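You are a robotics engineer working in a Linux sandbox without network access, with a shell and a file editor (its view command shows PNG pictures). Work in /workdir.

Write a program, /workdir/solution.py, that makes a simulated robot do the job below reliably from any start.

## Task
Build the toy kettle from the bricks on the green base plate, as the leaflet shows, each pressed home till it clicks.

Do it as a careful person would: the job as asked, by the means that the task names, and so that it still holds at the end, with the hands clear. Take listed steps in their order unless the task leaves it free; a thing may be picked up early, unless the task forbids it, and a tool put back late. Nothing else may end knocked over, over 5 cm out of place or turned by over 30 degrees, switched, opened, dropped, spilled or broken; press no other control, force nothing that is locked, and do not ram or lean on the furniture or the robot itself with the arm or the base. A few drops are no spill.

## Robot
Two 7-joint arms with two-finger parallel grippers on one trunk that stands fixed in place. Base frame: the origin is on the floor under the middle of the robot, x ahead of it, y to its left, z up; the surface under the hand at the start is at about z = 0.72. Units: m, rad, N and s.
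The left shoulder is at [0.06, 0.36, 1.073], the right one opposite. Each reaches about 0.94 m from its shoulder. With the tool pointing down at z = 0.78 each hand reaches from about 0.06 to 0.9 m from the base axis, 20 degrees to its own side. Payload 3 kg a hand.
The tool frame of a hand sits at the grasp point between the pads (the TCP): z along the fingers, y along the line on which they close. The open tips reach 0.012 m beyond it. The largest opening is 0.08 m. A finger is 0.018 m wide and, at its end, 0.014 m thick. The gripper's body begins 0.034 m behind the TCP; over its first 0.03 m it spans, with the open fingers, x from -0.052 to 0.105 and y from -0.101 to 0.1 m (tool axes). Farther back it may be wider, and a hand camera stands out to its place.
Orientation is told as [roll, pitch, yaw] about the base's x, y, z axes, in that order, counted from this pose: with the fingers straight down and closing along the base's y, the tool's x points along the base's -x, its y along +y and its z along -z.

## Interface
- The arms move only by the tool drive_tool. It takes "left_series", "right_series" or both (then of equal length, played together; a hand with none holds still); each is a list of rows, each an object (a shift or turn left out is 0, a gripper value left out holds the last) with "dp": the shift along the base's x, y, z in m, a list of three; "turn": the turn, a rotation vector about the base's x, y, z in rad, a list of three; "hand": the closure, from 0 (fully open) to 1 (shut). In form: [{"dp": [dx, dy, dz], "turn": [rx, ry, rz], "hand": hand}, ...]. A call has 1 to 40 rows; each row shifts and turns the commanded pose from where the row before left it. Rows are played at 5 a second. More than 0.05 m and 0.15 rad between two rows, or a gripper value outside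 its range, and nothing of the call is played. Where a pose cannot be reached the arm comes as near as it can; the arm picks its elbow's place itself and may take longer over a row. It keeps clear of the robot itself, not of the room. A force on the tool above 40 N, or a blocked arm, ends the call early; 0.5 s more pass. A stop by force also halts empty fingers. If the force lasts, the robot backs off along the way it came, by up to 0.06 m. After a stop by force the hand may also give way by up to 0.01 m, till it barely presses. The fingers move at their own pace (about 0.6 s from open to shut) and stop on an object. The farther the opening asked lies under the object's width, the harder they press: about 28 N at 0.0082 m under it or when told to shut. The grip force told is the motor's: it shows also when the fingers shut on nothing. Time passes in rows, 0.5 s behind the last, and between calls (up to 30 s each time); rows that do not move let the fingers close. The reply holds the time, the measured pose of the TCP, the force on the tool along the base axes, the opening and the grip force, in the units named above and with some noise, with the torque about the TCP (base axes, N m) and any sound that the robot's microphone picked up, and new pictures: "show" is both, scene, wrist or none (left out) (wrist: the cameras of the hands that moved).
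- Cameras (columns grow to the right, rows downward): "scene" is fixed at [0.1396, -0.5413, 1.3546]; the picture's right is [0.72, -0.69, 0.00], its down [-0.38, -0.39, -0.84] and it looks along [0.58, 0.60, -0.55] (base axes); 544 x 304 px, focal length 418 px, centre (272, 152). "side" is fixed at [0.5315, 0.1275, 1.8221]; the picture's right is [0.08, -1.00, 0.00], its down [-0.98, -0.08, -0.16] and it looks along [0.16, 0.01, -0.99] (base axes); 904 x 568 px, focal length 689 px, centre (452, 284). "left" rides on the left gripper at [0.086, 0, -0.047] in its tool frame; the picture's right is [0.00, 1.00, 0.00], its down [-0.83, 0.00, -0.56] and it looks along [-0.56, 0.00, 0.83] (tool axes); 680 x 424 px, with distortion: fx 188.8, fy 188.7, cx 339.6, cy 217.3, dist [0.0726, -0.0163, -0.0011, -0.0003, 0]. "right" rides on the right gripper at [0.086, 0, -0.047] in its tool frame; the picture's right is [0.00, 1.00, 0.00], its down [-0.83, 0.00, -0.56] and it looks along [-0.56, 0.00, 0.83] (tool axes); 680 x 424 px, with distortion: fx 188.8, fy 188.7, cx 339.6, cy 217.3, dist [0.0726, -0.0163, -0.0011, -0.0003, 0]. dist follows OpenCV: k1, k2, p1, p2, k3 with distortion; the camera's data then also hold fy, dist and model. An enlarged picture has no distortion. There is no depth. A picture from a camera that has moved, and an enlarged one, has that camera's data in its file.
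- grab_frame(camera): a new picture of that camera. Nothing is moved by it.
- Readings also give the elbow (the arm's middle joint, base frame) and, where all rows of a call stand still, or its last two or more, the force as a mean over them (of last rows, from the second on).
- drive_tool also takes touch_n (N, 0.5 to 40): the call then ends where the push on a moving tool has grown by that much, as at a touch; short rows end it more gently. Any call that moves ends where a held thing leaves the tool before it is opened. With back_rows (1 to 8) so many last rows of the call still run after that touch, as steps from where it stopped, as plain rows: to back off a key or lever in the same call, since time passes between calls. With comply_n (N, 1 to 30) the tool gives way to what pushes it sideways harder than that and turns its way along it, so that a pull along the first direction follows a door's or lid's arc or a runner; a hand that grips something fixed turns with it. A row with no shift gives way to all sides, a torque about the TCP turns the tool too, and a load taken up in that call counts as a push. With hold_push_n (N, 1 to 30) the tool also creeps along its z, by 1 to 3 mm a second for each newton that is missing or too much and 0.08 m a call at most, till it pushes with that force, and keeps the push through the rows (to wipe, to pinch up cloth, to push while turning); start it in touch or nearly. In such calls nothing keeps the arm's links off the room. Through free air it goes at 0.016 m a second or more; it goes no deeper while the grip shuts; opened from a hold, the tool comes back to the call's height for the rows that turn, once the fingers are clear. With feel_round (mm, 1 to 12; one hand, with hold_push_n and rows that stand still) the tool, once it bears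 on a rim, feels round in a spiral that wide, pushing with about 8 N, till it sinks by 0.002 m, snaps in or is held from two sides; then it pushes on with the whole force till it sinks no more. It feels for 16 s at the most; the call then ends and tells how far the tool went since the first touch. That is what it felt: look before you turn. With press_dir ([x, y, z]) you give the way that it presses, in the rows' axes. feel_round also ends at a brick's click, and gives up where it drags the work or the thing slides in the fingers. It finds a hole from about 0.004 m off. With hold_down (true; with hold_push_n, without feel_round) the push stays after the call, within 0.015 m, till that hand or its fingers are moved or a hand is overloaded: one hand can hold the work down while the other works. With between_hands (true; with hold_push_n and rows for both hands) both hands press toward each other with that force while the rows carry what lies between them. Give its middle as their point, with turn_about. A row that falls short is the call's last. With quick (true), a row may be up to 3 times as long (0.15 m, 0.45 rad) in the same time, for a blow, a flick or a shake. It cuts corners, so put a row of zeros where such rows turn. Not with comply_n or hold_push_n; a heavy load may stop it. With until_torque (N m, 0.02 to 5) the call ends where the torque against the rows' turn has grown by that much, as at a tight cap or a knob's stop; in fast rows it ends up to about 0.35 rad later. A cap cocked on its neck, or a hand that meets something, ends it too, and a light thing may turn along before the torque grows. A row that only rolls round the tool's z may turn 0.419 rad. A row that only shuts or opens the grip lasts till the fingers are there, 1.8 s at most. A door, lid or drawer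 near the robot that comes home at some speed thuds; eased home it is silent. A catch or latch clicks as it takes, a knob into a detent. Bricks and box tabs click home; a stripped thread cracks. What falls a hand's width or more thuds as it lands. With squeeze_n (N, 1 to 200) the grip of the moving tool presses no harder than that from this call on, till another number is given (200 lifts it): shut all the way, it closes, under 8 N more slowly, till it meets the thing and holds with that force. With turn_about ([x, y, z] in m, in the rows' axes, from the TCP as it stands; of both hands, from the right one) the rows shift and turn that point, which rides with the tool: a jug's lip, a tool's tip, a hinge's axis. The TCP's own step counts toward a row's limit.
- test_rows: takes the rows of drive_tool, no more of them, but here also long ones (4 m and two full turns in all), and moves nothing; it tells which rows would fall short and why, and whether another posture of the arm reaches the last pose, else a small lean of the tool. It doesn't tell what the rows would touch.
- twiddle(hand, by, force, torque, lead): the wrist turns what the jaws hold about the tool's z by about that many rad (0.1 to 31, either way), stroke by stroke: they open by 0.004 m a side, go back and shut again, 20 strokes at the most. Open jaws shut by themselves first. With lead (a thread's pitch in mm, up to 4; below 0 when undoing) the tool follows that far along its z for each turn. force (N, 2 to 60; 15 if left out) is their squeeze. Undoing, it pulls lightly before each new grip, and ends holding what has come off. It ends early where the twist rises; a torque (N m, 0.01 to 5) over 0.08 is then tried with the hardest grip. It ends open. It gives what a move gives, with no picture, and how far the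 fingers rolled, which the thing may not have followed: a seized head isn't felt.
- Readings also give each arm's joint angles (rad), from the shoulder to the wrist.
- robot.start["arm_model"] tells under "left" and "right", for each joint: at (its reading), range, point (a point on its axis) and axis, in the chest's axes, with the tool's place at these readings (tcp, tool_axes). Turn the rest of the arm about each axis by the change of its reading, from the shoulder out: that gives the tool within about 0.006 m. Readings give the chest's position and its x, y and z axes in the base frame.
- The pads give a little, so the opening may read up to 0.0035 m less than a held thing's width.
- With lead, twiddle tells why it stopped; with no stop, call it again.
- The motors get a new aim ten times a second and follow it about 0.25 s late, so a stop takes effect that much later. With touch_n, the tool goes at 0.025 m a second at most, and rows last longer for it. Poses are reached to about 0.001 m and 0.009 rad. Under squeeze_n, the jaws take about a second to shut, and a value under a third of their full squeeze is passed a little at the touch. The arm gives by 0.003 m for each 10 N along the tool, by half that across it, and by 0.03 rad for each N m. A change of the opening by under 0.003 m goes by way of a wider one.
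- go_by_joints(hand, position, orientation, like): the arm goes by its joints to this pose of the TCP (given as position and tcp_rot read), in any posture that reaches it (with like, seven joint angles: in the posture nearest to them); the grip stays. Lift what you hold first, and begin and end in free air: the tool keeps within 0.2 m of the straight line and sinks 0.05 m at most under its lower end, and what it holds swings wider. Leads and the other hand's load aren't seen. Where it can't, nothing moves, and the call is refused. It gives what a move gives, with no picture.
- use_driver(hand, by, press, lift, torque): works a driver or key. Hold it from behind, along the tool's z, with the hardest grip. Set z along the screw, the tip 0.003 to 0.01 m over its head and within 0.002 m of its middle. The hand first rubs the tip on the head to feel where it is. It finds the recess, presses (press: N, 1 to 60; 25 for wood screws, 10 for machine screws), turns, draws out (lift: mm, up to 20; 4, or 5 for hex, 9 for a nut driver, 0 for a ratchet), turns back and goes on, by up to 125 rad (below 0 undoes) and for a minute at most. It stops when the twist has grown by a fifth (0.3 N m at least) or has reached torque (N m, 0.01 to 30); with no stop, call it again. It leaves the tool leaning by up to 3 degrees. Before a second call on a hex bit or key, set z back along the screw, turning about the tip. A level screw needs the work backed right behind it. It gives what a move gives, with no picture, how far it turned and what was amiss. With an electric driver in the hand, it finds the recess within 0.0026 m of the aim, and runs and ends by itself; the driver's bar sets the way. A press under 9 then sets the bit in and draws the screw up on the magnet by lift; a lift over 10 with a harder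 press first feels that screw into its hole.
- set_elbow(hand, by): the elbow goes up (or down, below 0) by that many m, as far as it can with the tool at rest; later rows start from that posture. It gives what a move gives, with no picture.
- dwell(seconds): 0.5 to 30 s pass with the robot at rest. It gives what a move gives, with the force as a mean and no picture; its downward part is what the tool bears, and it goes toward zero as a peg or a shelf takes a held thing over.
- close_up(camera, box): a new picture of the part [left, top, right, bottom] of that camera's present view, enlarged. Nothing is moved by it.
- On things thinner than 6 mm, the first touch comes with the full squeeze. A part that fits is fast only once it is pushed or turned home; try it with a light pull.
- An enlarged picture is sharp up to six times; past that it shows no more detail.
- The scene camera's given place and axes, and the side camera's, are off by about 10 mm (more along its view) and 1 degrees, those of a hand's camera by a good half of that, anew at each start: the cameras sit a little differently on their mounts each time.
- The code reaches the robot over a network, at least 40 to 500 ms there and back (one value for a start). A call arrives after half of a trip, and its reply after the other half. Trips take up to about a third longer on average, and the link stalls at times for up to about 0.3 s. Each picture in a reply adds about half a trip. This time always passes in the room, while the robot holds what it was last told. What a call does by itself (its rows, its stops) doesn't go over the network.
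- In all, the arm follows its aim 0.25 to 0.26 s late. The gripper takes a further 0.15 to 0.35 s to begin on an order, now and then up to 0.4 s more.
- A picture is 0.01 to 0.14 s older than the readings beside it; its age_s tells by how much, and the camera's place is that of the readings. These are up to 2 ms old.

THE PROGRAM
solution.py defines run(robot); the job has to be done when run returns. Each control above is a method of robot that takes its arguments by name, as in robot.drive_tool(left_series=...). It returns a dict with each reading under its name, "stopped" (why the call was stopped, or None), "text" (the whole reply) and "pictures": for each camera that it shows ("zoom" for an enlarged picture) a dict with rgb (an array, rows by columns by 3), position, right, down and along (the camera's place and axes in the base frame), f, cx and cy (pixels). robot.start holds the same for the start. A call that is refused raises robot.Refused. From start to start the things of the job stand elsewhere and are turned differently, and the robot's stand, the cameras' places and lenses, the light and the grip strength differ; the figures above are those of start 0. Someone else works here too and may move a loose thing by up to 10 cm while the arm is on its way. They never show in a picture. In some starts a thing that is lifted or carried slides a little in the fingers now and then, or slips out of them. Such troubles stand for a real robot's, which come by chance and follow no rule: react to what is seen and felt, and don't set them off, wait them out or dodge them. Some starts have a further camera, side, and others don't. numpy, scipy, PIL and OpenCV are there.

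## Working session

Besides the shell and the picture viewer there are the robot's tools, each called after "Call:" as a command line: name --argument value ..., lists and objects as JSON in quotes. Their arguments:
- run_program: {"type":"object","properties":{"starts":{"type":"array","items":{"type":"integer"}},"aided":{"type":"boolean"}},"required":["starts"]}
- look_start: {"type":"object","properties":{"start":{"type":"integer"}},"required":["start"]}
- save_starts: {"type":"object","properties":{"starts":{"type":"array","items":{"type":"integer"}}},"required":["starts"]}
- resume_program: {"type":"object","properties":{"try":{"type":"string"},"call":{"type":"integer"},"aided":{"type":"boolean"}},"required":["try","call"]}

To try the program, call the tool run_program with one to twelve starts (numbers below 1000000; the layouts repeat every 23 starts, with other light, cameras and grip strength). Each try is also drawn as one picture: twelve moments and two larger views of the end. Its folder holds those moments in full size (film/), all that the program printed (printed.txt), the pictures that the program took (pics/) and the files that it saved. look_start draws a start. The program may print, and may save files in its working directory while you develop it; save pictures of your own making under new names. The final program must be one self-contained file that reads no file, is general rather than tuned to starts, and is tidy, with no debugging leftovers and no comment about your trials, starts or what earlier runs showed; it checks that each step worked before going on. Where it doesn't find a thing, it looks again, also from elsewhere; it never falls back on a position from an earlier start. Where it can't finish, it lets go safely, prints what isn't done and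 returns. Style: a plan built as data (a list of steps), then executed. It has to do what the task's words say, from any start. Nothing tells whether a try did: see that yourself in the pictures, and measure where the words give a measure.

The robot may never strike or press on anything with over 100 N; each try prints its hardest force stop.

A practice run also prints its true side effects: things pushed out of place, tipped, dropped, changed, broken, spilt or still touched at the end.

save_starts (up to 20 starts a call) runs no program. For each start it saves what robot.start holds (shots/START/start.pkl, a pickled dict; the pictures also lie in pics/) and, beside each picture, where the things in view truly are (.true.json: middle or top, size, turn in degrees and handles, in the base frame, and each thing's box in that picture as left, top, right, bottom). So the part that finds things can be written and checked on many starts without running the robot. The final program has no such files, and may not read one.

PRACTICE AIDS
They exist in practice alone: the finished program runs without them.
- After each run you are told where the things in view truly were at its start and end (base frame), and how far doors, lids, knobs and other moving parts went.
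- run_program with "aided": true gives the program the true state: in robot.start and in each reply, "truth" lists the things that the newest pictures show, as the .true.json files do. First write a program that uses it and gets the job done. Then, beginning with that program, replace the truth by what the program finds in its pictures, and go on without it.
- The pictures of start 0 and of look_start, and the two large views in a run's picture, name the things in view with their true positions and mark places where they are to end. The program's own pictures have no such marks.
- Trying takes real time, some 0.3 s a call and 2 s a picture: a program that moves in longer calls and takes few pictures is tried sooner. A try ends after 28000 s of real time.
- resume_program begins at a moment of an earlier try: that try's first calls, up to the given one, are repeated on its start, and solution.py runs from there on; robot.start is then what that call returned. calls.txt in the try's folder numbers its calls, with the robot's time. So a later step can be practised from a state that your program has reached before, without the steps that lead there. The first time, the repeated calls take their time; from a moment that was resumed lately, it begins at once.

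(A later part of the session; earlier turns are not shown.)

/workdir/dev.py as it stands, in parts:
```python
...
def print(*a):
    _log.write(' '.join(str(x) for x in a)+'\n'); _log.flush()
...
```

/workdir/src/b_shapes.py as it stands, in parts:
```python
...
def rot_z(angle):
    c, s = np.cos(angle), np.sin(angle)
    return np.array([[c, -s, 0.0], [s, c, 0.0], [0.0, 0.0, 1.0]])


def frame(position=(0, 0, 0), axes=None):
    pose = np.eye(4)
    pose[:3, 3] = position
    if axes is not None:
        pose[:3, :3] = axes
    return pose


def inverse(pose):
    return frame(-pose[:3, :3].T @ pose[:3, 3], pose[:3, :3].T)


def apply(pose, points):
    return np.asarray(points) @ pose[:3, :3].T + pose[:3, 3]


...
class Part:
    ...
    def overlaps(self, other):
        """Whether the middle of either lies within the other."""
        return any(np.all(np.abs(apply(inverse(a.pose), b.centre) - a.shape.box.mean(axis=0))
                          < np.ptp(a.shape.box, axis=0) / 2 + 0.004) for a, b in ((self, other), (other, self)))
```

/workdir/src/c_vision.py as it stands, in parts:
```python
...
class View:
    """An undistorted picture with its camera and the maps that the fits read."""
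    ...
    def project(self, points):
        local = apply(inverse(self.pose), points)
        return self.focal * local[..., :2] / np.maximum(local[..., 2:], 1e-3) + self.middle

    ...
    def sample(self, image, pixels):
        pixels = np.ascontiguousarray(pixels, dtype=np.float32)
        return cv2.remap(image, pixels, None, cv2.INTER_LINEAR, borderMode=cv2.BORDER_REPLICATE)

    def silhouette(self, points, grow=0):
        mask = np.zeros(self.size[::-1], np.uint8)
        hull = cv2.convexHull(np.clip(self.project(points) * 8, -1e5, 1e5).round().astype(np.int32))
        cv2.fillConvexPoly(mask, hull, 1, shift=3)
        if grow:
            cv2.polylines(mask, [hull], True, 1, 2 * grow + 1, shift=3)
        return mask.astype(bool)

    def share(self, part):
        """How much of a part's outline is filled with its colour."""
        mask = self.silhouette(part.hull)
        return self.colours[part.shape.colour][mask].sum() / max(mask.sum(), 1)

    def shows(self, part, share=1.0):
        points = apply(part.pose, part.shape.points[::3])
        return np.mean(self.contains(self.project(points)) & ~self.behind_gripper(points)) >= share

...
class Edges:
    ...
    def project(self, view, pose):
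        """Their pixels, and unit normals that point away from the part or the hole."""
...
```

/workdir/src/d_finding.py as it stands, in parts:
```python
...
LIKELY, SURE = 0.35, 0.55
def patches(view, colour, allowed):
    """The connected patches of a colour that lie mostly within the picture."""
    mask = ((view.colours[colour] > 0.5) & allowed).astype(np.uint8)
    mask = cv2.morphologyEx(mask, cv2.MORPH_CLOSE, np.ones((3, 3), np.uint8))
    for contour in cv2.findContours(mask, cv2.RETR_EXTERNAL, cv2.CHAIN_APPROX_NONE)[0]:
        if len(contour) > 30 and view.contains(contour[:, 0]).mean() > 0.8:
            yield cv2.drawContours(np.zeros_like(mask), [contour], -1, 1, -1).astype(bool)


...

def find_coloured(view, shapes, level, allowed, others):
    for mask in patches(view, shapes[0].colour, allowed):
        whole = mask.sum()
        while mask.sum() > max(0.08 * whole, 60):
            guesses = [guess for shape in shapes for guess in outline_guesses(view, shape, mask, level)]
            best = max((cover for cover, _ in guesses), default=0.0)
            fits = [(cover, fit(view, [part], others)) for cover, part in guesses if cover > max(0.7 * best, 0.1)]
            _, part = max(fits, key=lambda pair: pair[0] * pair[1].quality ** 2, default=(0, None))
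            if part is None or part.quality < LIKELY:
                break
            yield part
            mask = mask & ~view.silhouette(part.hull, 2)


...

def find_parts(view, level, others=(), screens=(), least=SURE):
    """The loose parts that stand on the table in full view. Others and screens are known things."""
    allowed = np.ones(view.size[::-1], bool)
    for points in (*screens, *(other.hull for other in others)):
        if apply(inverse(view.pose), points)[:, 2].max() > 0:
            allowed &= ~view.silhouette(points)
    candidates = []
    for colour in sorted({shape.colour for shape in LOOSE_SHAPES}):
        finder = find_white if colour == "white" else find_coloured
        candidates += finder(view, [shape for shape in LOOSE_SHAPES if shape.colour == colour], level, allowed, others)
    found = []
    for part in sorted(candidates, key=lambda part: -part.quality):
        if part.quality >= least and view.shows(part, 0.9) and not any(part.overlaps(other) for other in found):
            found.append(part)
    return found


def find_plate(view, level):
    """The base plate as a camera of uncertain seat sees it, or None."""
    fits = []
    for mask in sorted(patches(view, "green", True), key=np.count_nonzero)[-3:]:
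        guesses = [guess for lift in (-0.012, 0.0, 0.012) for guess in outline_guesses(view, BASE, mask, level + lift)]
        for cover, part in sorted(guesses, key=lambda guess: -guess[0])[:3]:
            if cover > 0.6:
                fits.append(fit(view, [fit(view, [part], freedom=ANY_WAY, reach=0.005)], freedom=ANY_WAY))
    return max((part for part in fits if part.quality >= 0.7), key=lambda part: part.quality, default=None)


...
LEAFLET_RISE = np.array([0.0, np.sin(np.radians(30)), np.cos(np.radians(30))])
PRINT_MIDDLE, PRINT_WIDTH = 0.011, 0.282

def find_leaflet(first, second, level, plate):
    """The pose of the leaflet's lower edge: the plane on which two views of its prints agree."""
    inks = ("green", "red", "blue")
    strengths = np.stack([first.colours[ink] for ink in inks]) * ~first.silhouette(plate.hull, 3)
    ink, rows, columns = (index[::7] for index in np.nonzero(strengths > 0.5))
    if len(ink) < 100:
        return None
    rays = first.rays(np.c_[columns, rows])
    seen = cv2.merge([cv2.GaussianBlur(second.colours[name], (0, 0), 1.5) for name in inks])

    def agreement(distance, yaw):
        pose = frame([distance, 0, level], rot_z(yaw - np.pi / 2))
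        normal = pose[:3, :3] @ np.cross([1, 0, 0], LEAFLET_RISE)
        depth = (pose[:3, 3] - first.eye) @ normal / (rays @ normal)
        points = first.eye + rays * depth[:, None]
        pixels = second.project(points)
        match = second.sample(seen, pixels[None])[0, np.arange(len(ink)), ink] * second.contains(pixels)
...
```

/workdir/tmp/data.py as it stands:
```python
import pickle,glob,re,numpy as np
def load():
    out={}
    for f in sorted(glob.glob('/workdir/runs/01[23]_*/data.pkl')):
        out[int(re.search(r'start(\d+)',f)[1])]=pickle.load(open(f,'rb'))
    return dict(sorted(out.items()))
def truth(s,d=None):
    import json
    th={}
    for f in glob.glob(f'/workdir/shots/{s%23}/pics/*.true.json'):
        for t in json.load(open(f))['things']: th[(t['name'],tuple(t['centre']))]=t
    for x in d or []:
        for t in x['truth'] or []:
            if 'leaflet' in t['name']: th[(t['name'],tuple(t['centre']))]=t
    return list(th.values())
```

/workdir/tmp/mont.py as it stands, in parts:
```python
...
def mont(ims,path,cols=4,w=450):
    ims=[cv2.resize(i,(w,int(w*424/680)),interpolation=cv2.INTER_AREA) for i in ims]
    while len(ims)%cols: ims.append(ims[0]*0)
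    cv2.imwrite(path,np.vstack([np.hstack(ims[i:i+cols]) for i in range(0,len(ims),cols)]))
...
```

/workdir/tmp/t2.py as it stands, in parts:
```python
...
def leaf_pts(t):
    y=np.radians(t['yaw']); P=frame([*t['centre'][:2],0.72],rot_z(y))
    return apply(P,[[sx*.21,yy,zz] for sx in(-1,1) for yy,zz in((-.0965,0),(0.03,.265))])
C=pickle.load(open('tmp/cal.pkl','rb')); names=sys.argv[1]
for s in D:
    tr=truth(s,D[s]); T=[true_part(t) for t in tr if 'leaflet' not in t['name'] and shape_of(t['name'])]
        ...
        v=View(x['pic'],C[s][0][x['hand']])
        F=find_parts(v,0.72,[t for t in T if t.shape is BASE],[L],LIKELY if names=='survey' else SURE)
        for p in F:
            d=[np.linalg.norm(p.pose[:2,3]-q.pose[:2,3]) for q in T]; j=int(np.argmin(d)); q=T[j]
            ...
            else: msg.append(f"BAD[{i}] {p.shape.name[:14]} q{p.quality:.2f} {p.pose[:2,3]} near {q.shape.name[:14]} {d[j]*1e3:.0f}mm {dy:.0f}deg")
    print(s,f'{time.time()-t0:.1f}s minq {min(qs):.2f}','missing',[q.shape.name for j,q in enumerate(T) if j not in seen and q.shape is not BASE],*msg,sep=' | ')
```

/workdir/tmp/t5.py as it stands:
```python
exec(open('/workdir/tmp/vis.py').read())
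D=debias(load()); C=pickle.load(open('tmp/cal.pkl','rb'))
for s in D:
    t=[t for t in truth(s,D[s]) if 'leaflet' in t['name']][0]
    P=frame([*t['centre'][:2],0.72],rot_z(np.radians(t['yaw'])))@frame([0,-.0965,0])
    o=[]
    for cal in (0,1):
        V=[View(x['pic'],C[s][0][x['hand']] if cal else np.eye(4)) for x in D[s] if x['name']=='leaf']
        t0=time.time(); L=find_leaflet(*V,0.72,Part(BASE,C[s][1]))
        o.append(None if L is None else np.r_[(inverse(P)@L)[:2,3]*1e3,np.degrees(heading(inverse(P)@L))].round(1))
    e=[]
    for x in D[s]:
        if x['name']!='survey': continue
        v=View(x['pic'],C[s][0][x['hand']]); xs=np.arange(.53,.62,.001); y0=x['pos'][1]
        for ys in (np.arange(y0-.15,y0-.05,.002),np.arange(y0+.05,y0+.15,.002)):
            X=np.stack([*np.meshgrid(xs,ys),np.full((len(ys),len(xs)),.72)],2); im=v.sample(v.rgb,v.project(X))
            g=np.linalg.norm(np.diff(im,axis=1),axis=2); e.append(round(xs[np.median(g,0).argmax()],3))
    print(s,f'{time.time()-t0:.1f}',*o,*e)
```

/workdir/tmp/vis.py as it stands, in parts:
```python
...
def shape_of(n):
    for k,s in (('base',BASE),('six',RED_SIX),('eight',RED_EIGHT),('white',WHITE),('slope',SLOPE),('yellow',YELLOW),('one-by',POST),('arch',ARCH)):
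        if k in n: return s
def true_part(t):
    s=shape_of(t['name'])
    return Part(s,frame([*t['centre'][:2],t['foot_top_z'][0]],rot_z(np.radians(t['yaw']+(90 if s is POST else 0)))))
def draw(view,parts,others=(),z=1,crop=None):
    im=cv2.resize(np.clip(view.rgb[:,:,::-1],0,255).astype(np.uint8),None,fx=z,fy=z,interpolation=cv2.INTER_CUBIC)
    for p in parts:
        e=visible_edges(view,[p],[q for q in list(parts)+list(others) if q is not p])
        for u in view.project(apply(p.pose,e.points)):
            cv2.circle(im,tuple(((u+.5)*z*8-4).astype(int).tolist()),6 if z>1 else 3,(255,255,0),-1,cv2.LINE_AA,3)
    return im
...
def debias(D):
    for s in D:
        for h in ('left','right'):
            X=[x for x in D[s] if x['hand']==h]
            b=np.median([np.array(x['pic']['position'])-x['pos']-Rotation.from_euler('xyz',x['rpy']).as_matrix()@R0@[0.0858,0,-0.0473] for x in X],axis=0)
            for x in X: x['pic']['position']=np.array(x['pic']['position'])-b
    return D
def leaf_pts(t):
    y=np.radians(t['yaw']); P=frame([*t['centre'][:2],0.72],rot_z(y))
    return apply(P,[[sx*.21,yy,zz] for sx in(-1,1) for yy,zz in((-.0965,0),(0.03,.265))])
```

```bash
cd /workdir && cat > tmp/t1.py <<'E'
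exec(open('/workdir/tmp/vis.py').read())
D=debias(load()); C=pickle.load(open('tmp/cal.pkl','rb'))
ims=[]
for s,k,sh in ((19,'white',WHITE),(6,'yellow',YELLOW),(15,'eight',RED_EIGHT)):
    T=[true_part(t) for t in truth(s,D[s]) if 'leaflet' not in t['name'] and shape_of(t['name'])]
    for x in D[s]:
        if k in x['name']:
            v=View(x['pic'],C[s][0][x['hand']]); F=find_parts(v,0.72,least=0.2)
            print(s,[(p.shape.name,round(p.quality,2)) for p in F])
            if any(p.shape is sh and p.quality>.6 for p in F): continue
            ims.append(draw(v,F)); ims.append(cv2.cvtColor((v.colours[sh.colour]*255).astype(np.uint8),cv2.COLOR_GRAY2BGR))
mont(ims,'tmp/g.png',2,500)
E
python tmp/t1.py
```

```text
19 [('white two-by-two brick', 0.84)]
6 [('yellow two-by-two plate', 0.98)]
6 [('white two-by-two brick', 0.22)]
15 [('yellow two-by-two plate', 0.86), ('red sloped brick', 0.75), ('red sloped brick', 0.55), ('red two-by-six brick', 0.45)]
```

View /workdir/tmp/g.png

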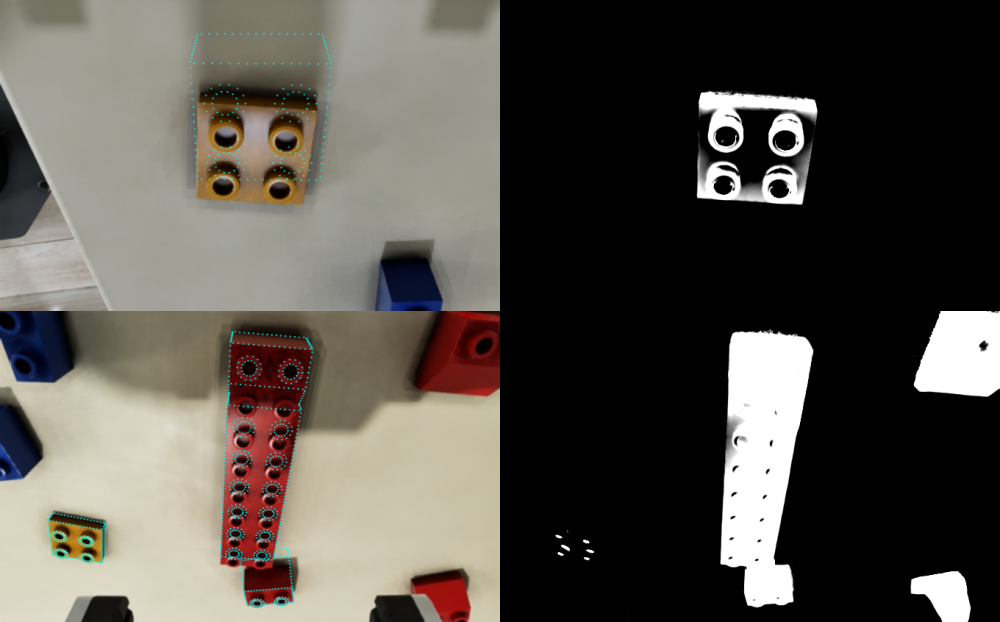

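```bash
cd /workdir && python - <<'E'
s=open('src/d_finding.py').read()
s=s.replace('''    mask = cv2.morphologyEx(mask, cv2.MORPH_CLOSE, np.ones((3, 3), np.uint8))
''','''    mask = cv2.morphologyEx(mask, cv2.MORPH_CLOSE, np.ones((int(view.focal / 200) * 2 + 1,) * 2, np.uint8))
''')
s=s.replace('''            fits = [(cover, fit(view, [part], others)) for cover, part in guesses if cover > max(0.7 * best, 0.1)]
''','''            fits = [(cover, fit_nearby(view, part, others)) for cover, part in guesses if cover > max(0.7 * best, 0.1)]
''')
s=s.replace('''def find_coloured(''','''def fit_nearby(view, part, others):
    """Fit a part; where that fits poorly, try it half a stud to either side as well."""
    first = fit(view, [part], others)
    if first.quality > 0.65 or part.shape.half[0] < 2 * PITCH:
        return first
    fits = [fit(view, [replace(part, pose=part.pose @ frame([x, 0, 0]))], others) for x in (-0.007, 0.007)]
    return max([first, *fits], key=lambda part: part.quality)


def find_coloured(''')
a=s.index('def find_parts'); b=s.index('def find_plate')
s=s[:a]+'''def find_parts(view, level, others=(), screens=(), expected=(), least=SURE):
    """The loose parts that stand on the table in full view. Others and screens are known things."""
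    allowed = np.ones(view.size[::-1], bool)
    for points in (*screens, *(other.hull for other in others if other.shape is not BASE)):
        if apply(inverse(view.pose), points)[:, 2].max() > 0:
            allowed &= ~view.silhouette(points)
    candidates = [fit(view, [part], others) for part in expected if view.shows(part, 0.8)]
    for colour in sorted({shape.colour for shape in LOOSE_SHAPES}):
        finder = find_white if colour == "white" else find_coloured
        candidates += finder(view, [shape for shape in LOOSE_SHAPES if shape.colour == colour], level, allowed, others)
    found = []
    for part in sorted(candidates, key=lambda part: (LIKELY - part.quality) * len(part.shape.points)):
        if part.quality >= least and view.shows(part, 0.9) and view.share(part) > 0.35 \\
                and not any(part.overlaps(other) for other in found):
            found.append(part)
    return found


'''+s[b:]
s=s.replace("index[::7]","index[::3]").replace("(0, 0), 1.5) for name in inks","(0, 0), 0.8) for name in inks")
s+='''def find_table_edge(view, level):
    """How far ahead the table begins: the sharpest line that runs right across the picture."""
    ahead, across = np.arange(0.45, 0.65, 0.001), view.eye[1] + np.arange(-0.2, 0.2, 0.002)
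    grid = np.stack([*np.meshgrid(ahead, across), np.full((len(across), len(ahead)), level)], axis=2)
    change = np.linalg.norm(np.diff(view.sample(view.rgb, view.project(grid)), axis=1), axis=2)
    sharpness = np.percentile(change, 30, axis=0)
    return ahead[np.flatnonzero(sharpness > 0.6 * sharpness.max())[-1]]


'''
open('src/d_finding.py','w').write(s)
E
sed -i 's/((-.0965,0),(0.03,.265))/((-.0965+.017,0.03),(0.056,.265))/' tmp/vis.py
sed -i "s/\[L\],LIKELY/[L],(),LIKELY/" tmp/t2.py
python tmp/t2.py survey | grep -v '\[\]$'| cut -c1-300; python tmp/t2.py near | grep -v '\[\]$' | cut -c1-300
sed -i "s/for cal in (0,1)/for cal in (1,)/; s/^    print(s,f/    e=[round(find_table_edge(View(x['pic'],C[s][0][x['hand']]),.72),3) for x in D[s] if x['name']=='survey']; print(s,f/" tmp/t5.py; python tmp/t5.py
```

```text
5 | 1.4s minq 0.65 | missing | ['white two-by-two brick']
12 | 1.6s minq 0.68 | missing | ['white two-by-two brick'] | BAD[1] white two-by-t q0.43 [ 0.79 -0.02] near white two-by-t 8mm -1deg
13 | 1.4s minq 0.52 | missing | [] | BAD[1] white two-by-t q0.52 [ 0.85 -0.04] near white two-by-t 8mm 0deg
15 | 1.7s minq 0.65 | missing | ['white two-by-two brick'] | BAD[1] white two-by-t q0.52 [ 0.86 -0.03] near white two-by-t 8mm 1deg
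19 | 1.5s minq 0.66 | missing | ['white two-by-two brick']
6 | 6.8s minq 0.79 | missing | ['yellow two-by-two plate']
19 | 7.9s minq 0.60 | missing | ['white two-by-two brick']
0 1.3 [ 2.6 -1.5 -1. ] 0.582 0.582
1 1.4 [ 0.6 -3.1 -0.1] 0.58 0.581
2 1.4 [-1.3 -3.3 -0.5] 0.579 0.579
3 1.4 [ 3.7 -3.7 -0.8] 0.58 0.58
4 1.7 [-0.9 -3.2 -0.3] 0.58 0.58
5 1.8 [ 1.8 -2.4 -1.2] 0.581 0.581
6 1.6 [ 4.  -3.8 -0.1] 0.582 0.58
8 1.4 [ 1.8 -2.8 -0.4] 0.582 0.581
11 1.4 [-4.1 -5.7 -0.2] 0.58 0.58
12 1.5 [-2.9 -3.7 -1.3] 0.581 0.579
13 1.2 [-3.7 -4.7  0.4] 0.58 0.579
15 1.1 [-0.8 -4.6 -2.3] 0.579 0.58
19 1.4 [ 2.6 -3.  -0.8] 0.582 0.58
20 1.7 [ 0.6 -3.6 -1.1] 0.58 0.579
22 1.3 [-0.7 -1.6 -1.5] 0.58 0.58
```

```bash
cd /workdir && python - <<'E'
s=open('src/d_finding.py').read()
a=s.index('def find_leaflet'); b=s.index('def find_table_edge')
s=s[:a]+'''def find_leaflet(views, level, plate):
    """The pose of the leaflet's lower edge: the plane on which two views of its prints agree."""
    inks = [cv2.merge([view.colours[ink] * ~view.silhouette(plate.hull, 3) for ink in ("green", "red", "blue")])
            .astype(np.float32) for view in views]

    def agreement(place, cell):
        pose = frame([place[0], plate.pose[1, 3], level], rot_z(3 * place[1] - np.pi / 2))
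        across, up = np.meshgrid(np.arange(-0.34, 0.34, cell), np.arange(0.015, 0.2, cell))
        points = apply(pose, across[..., None] * [1, 0, 0] + up[..., None] * LEAFLET_RISE)
        first, second = (view.sample(ink, view.project(points)) for view, ink in zip(views, inks))
        return first * second, across, up, pose

    best = plate.pose[0, 3] + 0.25, 0.0
    for stride, count, cell in ((0.014, 14, 0.008), (0.004, 4, 0.003), (0.001, 3, 0.002)):
        steps = np.arange(-count, count + 1) * stride
        best = max(product(best[0] + steps, best[1] + steps), key=lambda place: agreement(place, cell)[0].sum())
    both, across, up, pose = agreement(best, 0.002)
    lowest = across[(both[..., 0] > 0.3) & (up < 0.1)]
    if len(lowest) < 100:
        return None
    left, right = np.percentile(lowest, [2, 98])
    return pose @ frame([(left + right) / 2 - PRINT_MIDDLE, 0, 0]) if abs(right - left - PRINT_WIDTH) < 0.03 else None


'''+s[b:]
open('src/d_finding.py','w').write(s)
E
sed -i 's/find_leaflet(\*V/find_leaflet(V/' tmp/t5.py; python tmp/t5.py
cat > tmp/t1.py <<'E'
exec(open('/workdir/tmp/vis.py').read())
D=debias(load()); C=pickle.load(open('tmp/cal.pkl','rb'))
s=19; tr=truth(s,D[s]); L=leaf_pts([t for t in tr if 'leaflet' in t['name']][0])
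T=[true_part(t) for t in tr if 'leaflet' not in t['name'] and shape_of(t['name'])]
x=[x for x in D[s] if 'white' in x['name']][0]; v=View(x['pic'],C[s][0]['right'])
print(find_parts(v,.72,screens=[L],least=.2), [t.pose for t in T if t.shape is WHITE])
im=draw(v,[t for t in T if t.shape is WHITE]); im[v.silhouette(L)]//=2; cv2.imwrite('tmp/g.png',im)
E
python tmp/t1.py
```

```text
0 0.5 [ 1.7 -1.8 -0.8] 0.582 0.582
1 0.5 [-0.  -1.7  0.1] 0.58 0.581
2 0.5 [-1.6 -3.4 -0.3] 0.579 0.579
3 0.5 [ 1.6 -3.1  0. ] 0.58 0.58
4 0.5 [ 1.2 -2.3  0.5] 0.58 0.58
5 0.5 [ 0.8 -3.2  0.2] 0.581 0.581
6 0.5 [ 0.5 -2.5  0.5] 0.582 0.58
8 0.5 [ 2.  -1.8 -0.4] 0.582 0.581
11 0.5 [-0.8 -5.8  0.6] 0.58 0.58
12 0.5 [ 20.5 -14.1  12.8] 0.581 0.579
13 0.5 [-0.9 -3.6  1.1] 0.58 0.579
15 0.5 [ 0.2 -3.2 -0.7] 0.579 0.58
19 0.5 [ 0.1 -4.1  0.4] 0.582 0.58
20 0.5 [-1.6 -2.5 -0.6] 0.58 0.579
22 0.5 [-0.7 -1.6 -0.3] 0.58 0.58
[Part(shape=<__main__.Shape object at 0x7f3bb310fa80>, pose=array([[ 1.  ,  0.06,  0.  ,  0.86],
       [-0.06,  1.  , -0.  , -0.12],
       [-0.  ,  0.  ,  1.  ,  0.72],
       [ 0.  ,  0.  ,  0.  ,  1.  ]]), quality=0.8447646498680115)] [array([[ 0.07, -1.  ,  0.  ,  0.86],
       [ 1.  ,  0.07,  0.  , -0.12],
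       [ 0.  ,  0.  ,  1.  ,  0.72],
       [ 0.  ,  0.  ,  0.  ,  1.  ]])]
```

View /workdir/tmp/g.png

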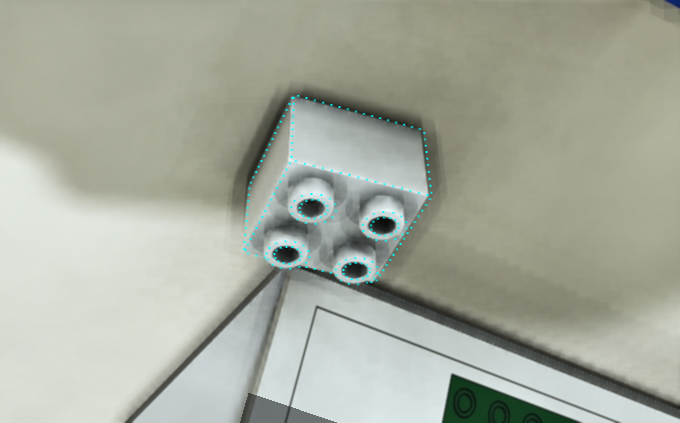

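```bash
cd /workdir && python - <<'E'
s=open('src/d_finding.py').read()
s=s.replace('''    inks = [cv2.merge([view.colours[ink] * ~view.silhouette(plate.hull, 3) for ink in ("green", "red", "blue")])
            .astype(np.float32) for view in views]
''','''    inks = [view.colours["green"] * ~view.silhouette(plate.hull, 3) for view in views]
''').replace("(both[..., 0] > 0.3)","(both > 0.3)")
s=s.replace('''        if apply(inverse(view.pose), points)[:, 2].max() > 0:
            allowed &= ~view.silhouette(points)
''','''        allowed &= ~view.silhouette(points)
''')
open('src/d_finding.py','w').write(s)
s=open('src/c_vision.py').read()
s=s.replace('''        hull = cv2.convexHull(np.clip(self.project(points) * 8, -1e5, 1e5).round().astype(np.int32))
''','''        points = points[apply(inverse(self.pose), points)[:, 2] > 0.015]
        if len(points) < 3:
            return mask.astype(bool)
        hull = cv2.convexHull((self.project(points) * 8).round().astype(np.int32))
''')
open('src/c_vision.py','w').write(s)
E
python tmp/t5.py | cut -d']' -f1 | tr '\n' ';'
cat > tmp/t1.py <<'E'
exec(open('/workdir/tmp/vis.py').read())
D=debias(load()); C=pickle.load(open('tmp/cal.pkl','rb'))
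s=19; tr=truth(s,D[s]); L=leaf_pts([t for t in tr if 'leaflet' in t['name']][0])
T=[true_part(t) for t in tr if 'leaflet' not in t['name'] and shape_of(t['name'])]
print([(t.shape.name[:8],t.pose[:2,3]) for t in T])
x=[x for x in D[s] if 'white' in x['name']][0]; v=View(x['pic'],C[s][0]['right'])
print([p.quality for p in find_parts(v,.72,[t for t in T if t.shape is BASE],[L],least=.2)])
E
python tmp/t1.py
```

```text
0 0.5 [ 2.  -0.   0.9;1 0.5 [ 2.2 -5.5  2.9;2 0.5 [ 0.9 -4.4  1.3;3 0.5 [ 0.2 -2.3 -1. ;4 0.5 [ 5.2 -4.3  3.6;5 0.5 [-1.5 -0.1 -1.7;6 0.5 [ 1.5 -2.2  0.8;8 0.5 [ 2.  -1.8 -0.4;11 0.5 [ 0.9 -7.7  2.3;12 0.5 [ 1.5 -3.1  1.3;13 0.5 [ 0.8 -3.3  2.4;15 0.5 [ 1.5 -3.3 -0. ;19 0.5 [-0.3 -4.1  0.2;20 0.5 [-0.1 -0.7  1.1;22 0.5 [ 1.8 -1.   2.5;[('green ba', array([0.78, 0.09])), ('red two-', array([ 0.76, -0.29])), ('red two-', array([0.75, 0.31])), ('white tw', array([ 0.86, -0.12])), ('red slop', array([0.94, 0.41])), ('red slop', array([0.82, 0.23])), ('red slop', array([0.82, 0.36])), ('yellow t', array([ 0.69, -0.04])), ('blue one', array([0.7 , 0.34])), ('blue one', array([0.63, 0.35])), ('blue arc', array([ 0.77, -0.09])), ('yellow t', array([0.62, 0.28]))]
[0.8447646498680115]
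```

```bash
cd /workdir && python - <<'E'
s=open('src/d_finding.py').read()
s=s.replace('''    inks = [view.colours["green"] * ~view.silhouette(plate.hull, 3) for view in views]
''','''    inks = [cv2.merge([view.colours[ink] * ~view.silhouette(plate.hull, 3) for ink in ("green", "red", "blue")])
            for view in views]
''').replace("(both > 0.3)","(both[..., 0] > 0.3)")
s=s.replace('''    for stride, count, cell in ((0.014, 14, 0.008), (0.004, 4, 0.003), (0.001, 3, 0.002)):
        steps = np.arange(-count, count + 1) * stride
        best = max(product(best[0] + steps, best[1] + steps), key=lambda place: agreement(place, cell)[0].sum())
''','''    for stride, count, cell, used in ((0.014, 14, 0.008, 1), (0.004, 6, 0.003, 3), (0.001, 3, 0.002, 3)):
        steps = np.arange(-count, count + 1) * stride
        best = max(product(best[0] + steps, best[1] + steps),
                   key=lambda place: agreement(place, cell)[0][..., :used].sum())
''')
open('src/d_finding.py','w').write(s)
E
python tmp/t5.py | cut -d']' -f1 | tr '\n' ';'; sed -i 's/^for s in D:/for s in [int(a) for a in sys.argv[2:]] or D:/' tmp/t2.py; python tmp/t2.py near 19
```

```text
0 0.6 [ 1.4 -1.6 -0.5;1 0.6 [-0.  -1.7  0.1;2 0.6 [-1.6 -3.4 -0.3;3 0.6 [ 1.6 -3.1  0. ;4 0.6 [ 1.1 -2.4  1.6;5 0.6 [ 0.8 -3.2  0.2;6 0.6 [ 0.5 -2.5  0.5;8 0.7 [ 2.  -1.8 -0.4;11 0.7 [-0.8 -5.8  0.6;12 0.7 [-1.  -3.4 -0.5;13 0.6 [-0.9 -3.6  1.1;15 0.8 [ 0.2 -3.2 -0.7;19 0.7 [ 0.1 -4.1  0.4;20 0.7 [-1.8 -1.6 -0.3;22 0.7 [-0.7 -1.6 -0.3;19 | 7.9s minq 0.60 | missing | ['white two-by-two brick']
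```

```bash
cd /workdir && grep -n find_parts tmp/t2.py; cat >> tmp/t1.py <<'E'
for i in range(3): print([p.quality for p in find_parts(v,.72,[t for t in T if t.shape is BASE],[L],(),SURE)])
print([x['name'] for x in D[s]])
E
python tmp/t1.py | tail -4
```

```text
14:        F=find_parts(v,0.72,[t for t in T if t.shape is BASE],[L],(),LIKELY if names=='survey' else SURE)
[0.8447646498680115]
[0.8447646498680115]
[0.8447646498680115]
['raw', 'survey', 'raw', 'survey', 'leaf', 'leaf', 'cal', 'near:red two-by-six brick', 'near:white two-by-two brick', 'near:yellow two-by-two building plate', 'near:blue two-by-four arch brick', 'cal', 'cal', 'cal', 'cal', 'cal', 'near:red two-by-eight brick', 'near:red two-by-two sloped brick', 'near:red two-by-two sloped brick', 'near:red two-by-two sloped brick', 'near:blue one-by-two brick', 'near:blue one-by-two brick', 'near:yellow two-by-two building plate']
```

```bash
cd /workdir && sed 's/^        for p in F:/        print(i,[(p.shape.name[:6],round(p.quality,2)) for p in F])\n        for p in F:/' tmp/t2.py > tmp/t2b.py; python tmp/t2b.py near 19 | head -4; sed -n 1,9p tmp/t2.py
```

```text
7 [('red tw', 0.93)]
8 []
9 [('yellow', 0.98)]
10 [('blue a', 0.95)]
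exec(open('/workdir/tmp/vis.py').read())
D=debias(load())
def leaf_pts(t):
    y=np.radians(t['yaw']); P=frame([*t['centre'][:2],0.72],rot_z(y))
    return apply(P,[[sx*.21,yy,zz] for sx in(-1,1) for yy,zz in((-.0965,0),(0.03,.265))])
C=pickle.load(open('tmp/cal.pkl','rb')); names=sys.argv[1]
for s in [int(a) for a in sys.argv[2:]] or D:
    tr=truth(s,D[s]); T=[true_part(t) for t in tr if 'leaflet' not in t['name'] and shape_of(t['name'])]
    L=leaf_pts([t for t in tr if 'leaflet' in t['name']][0])
```

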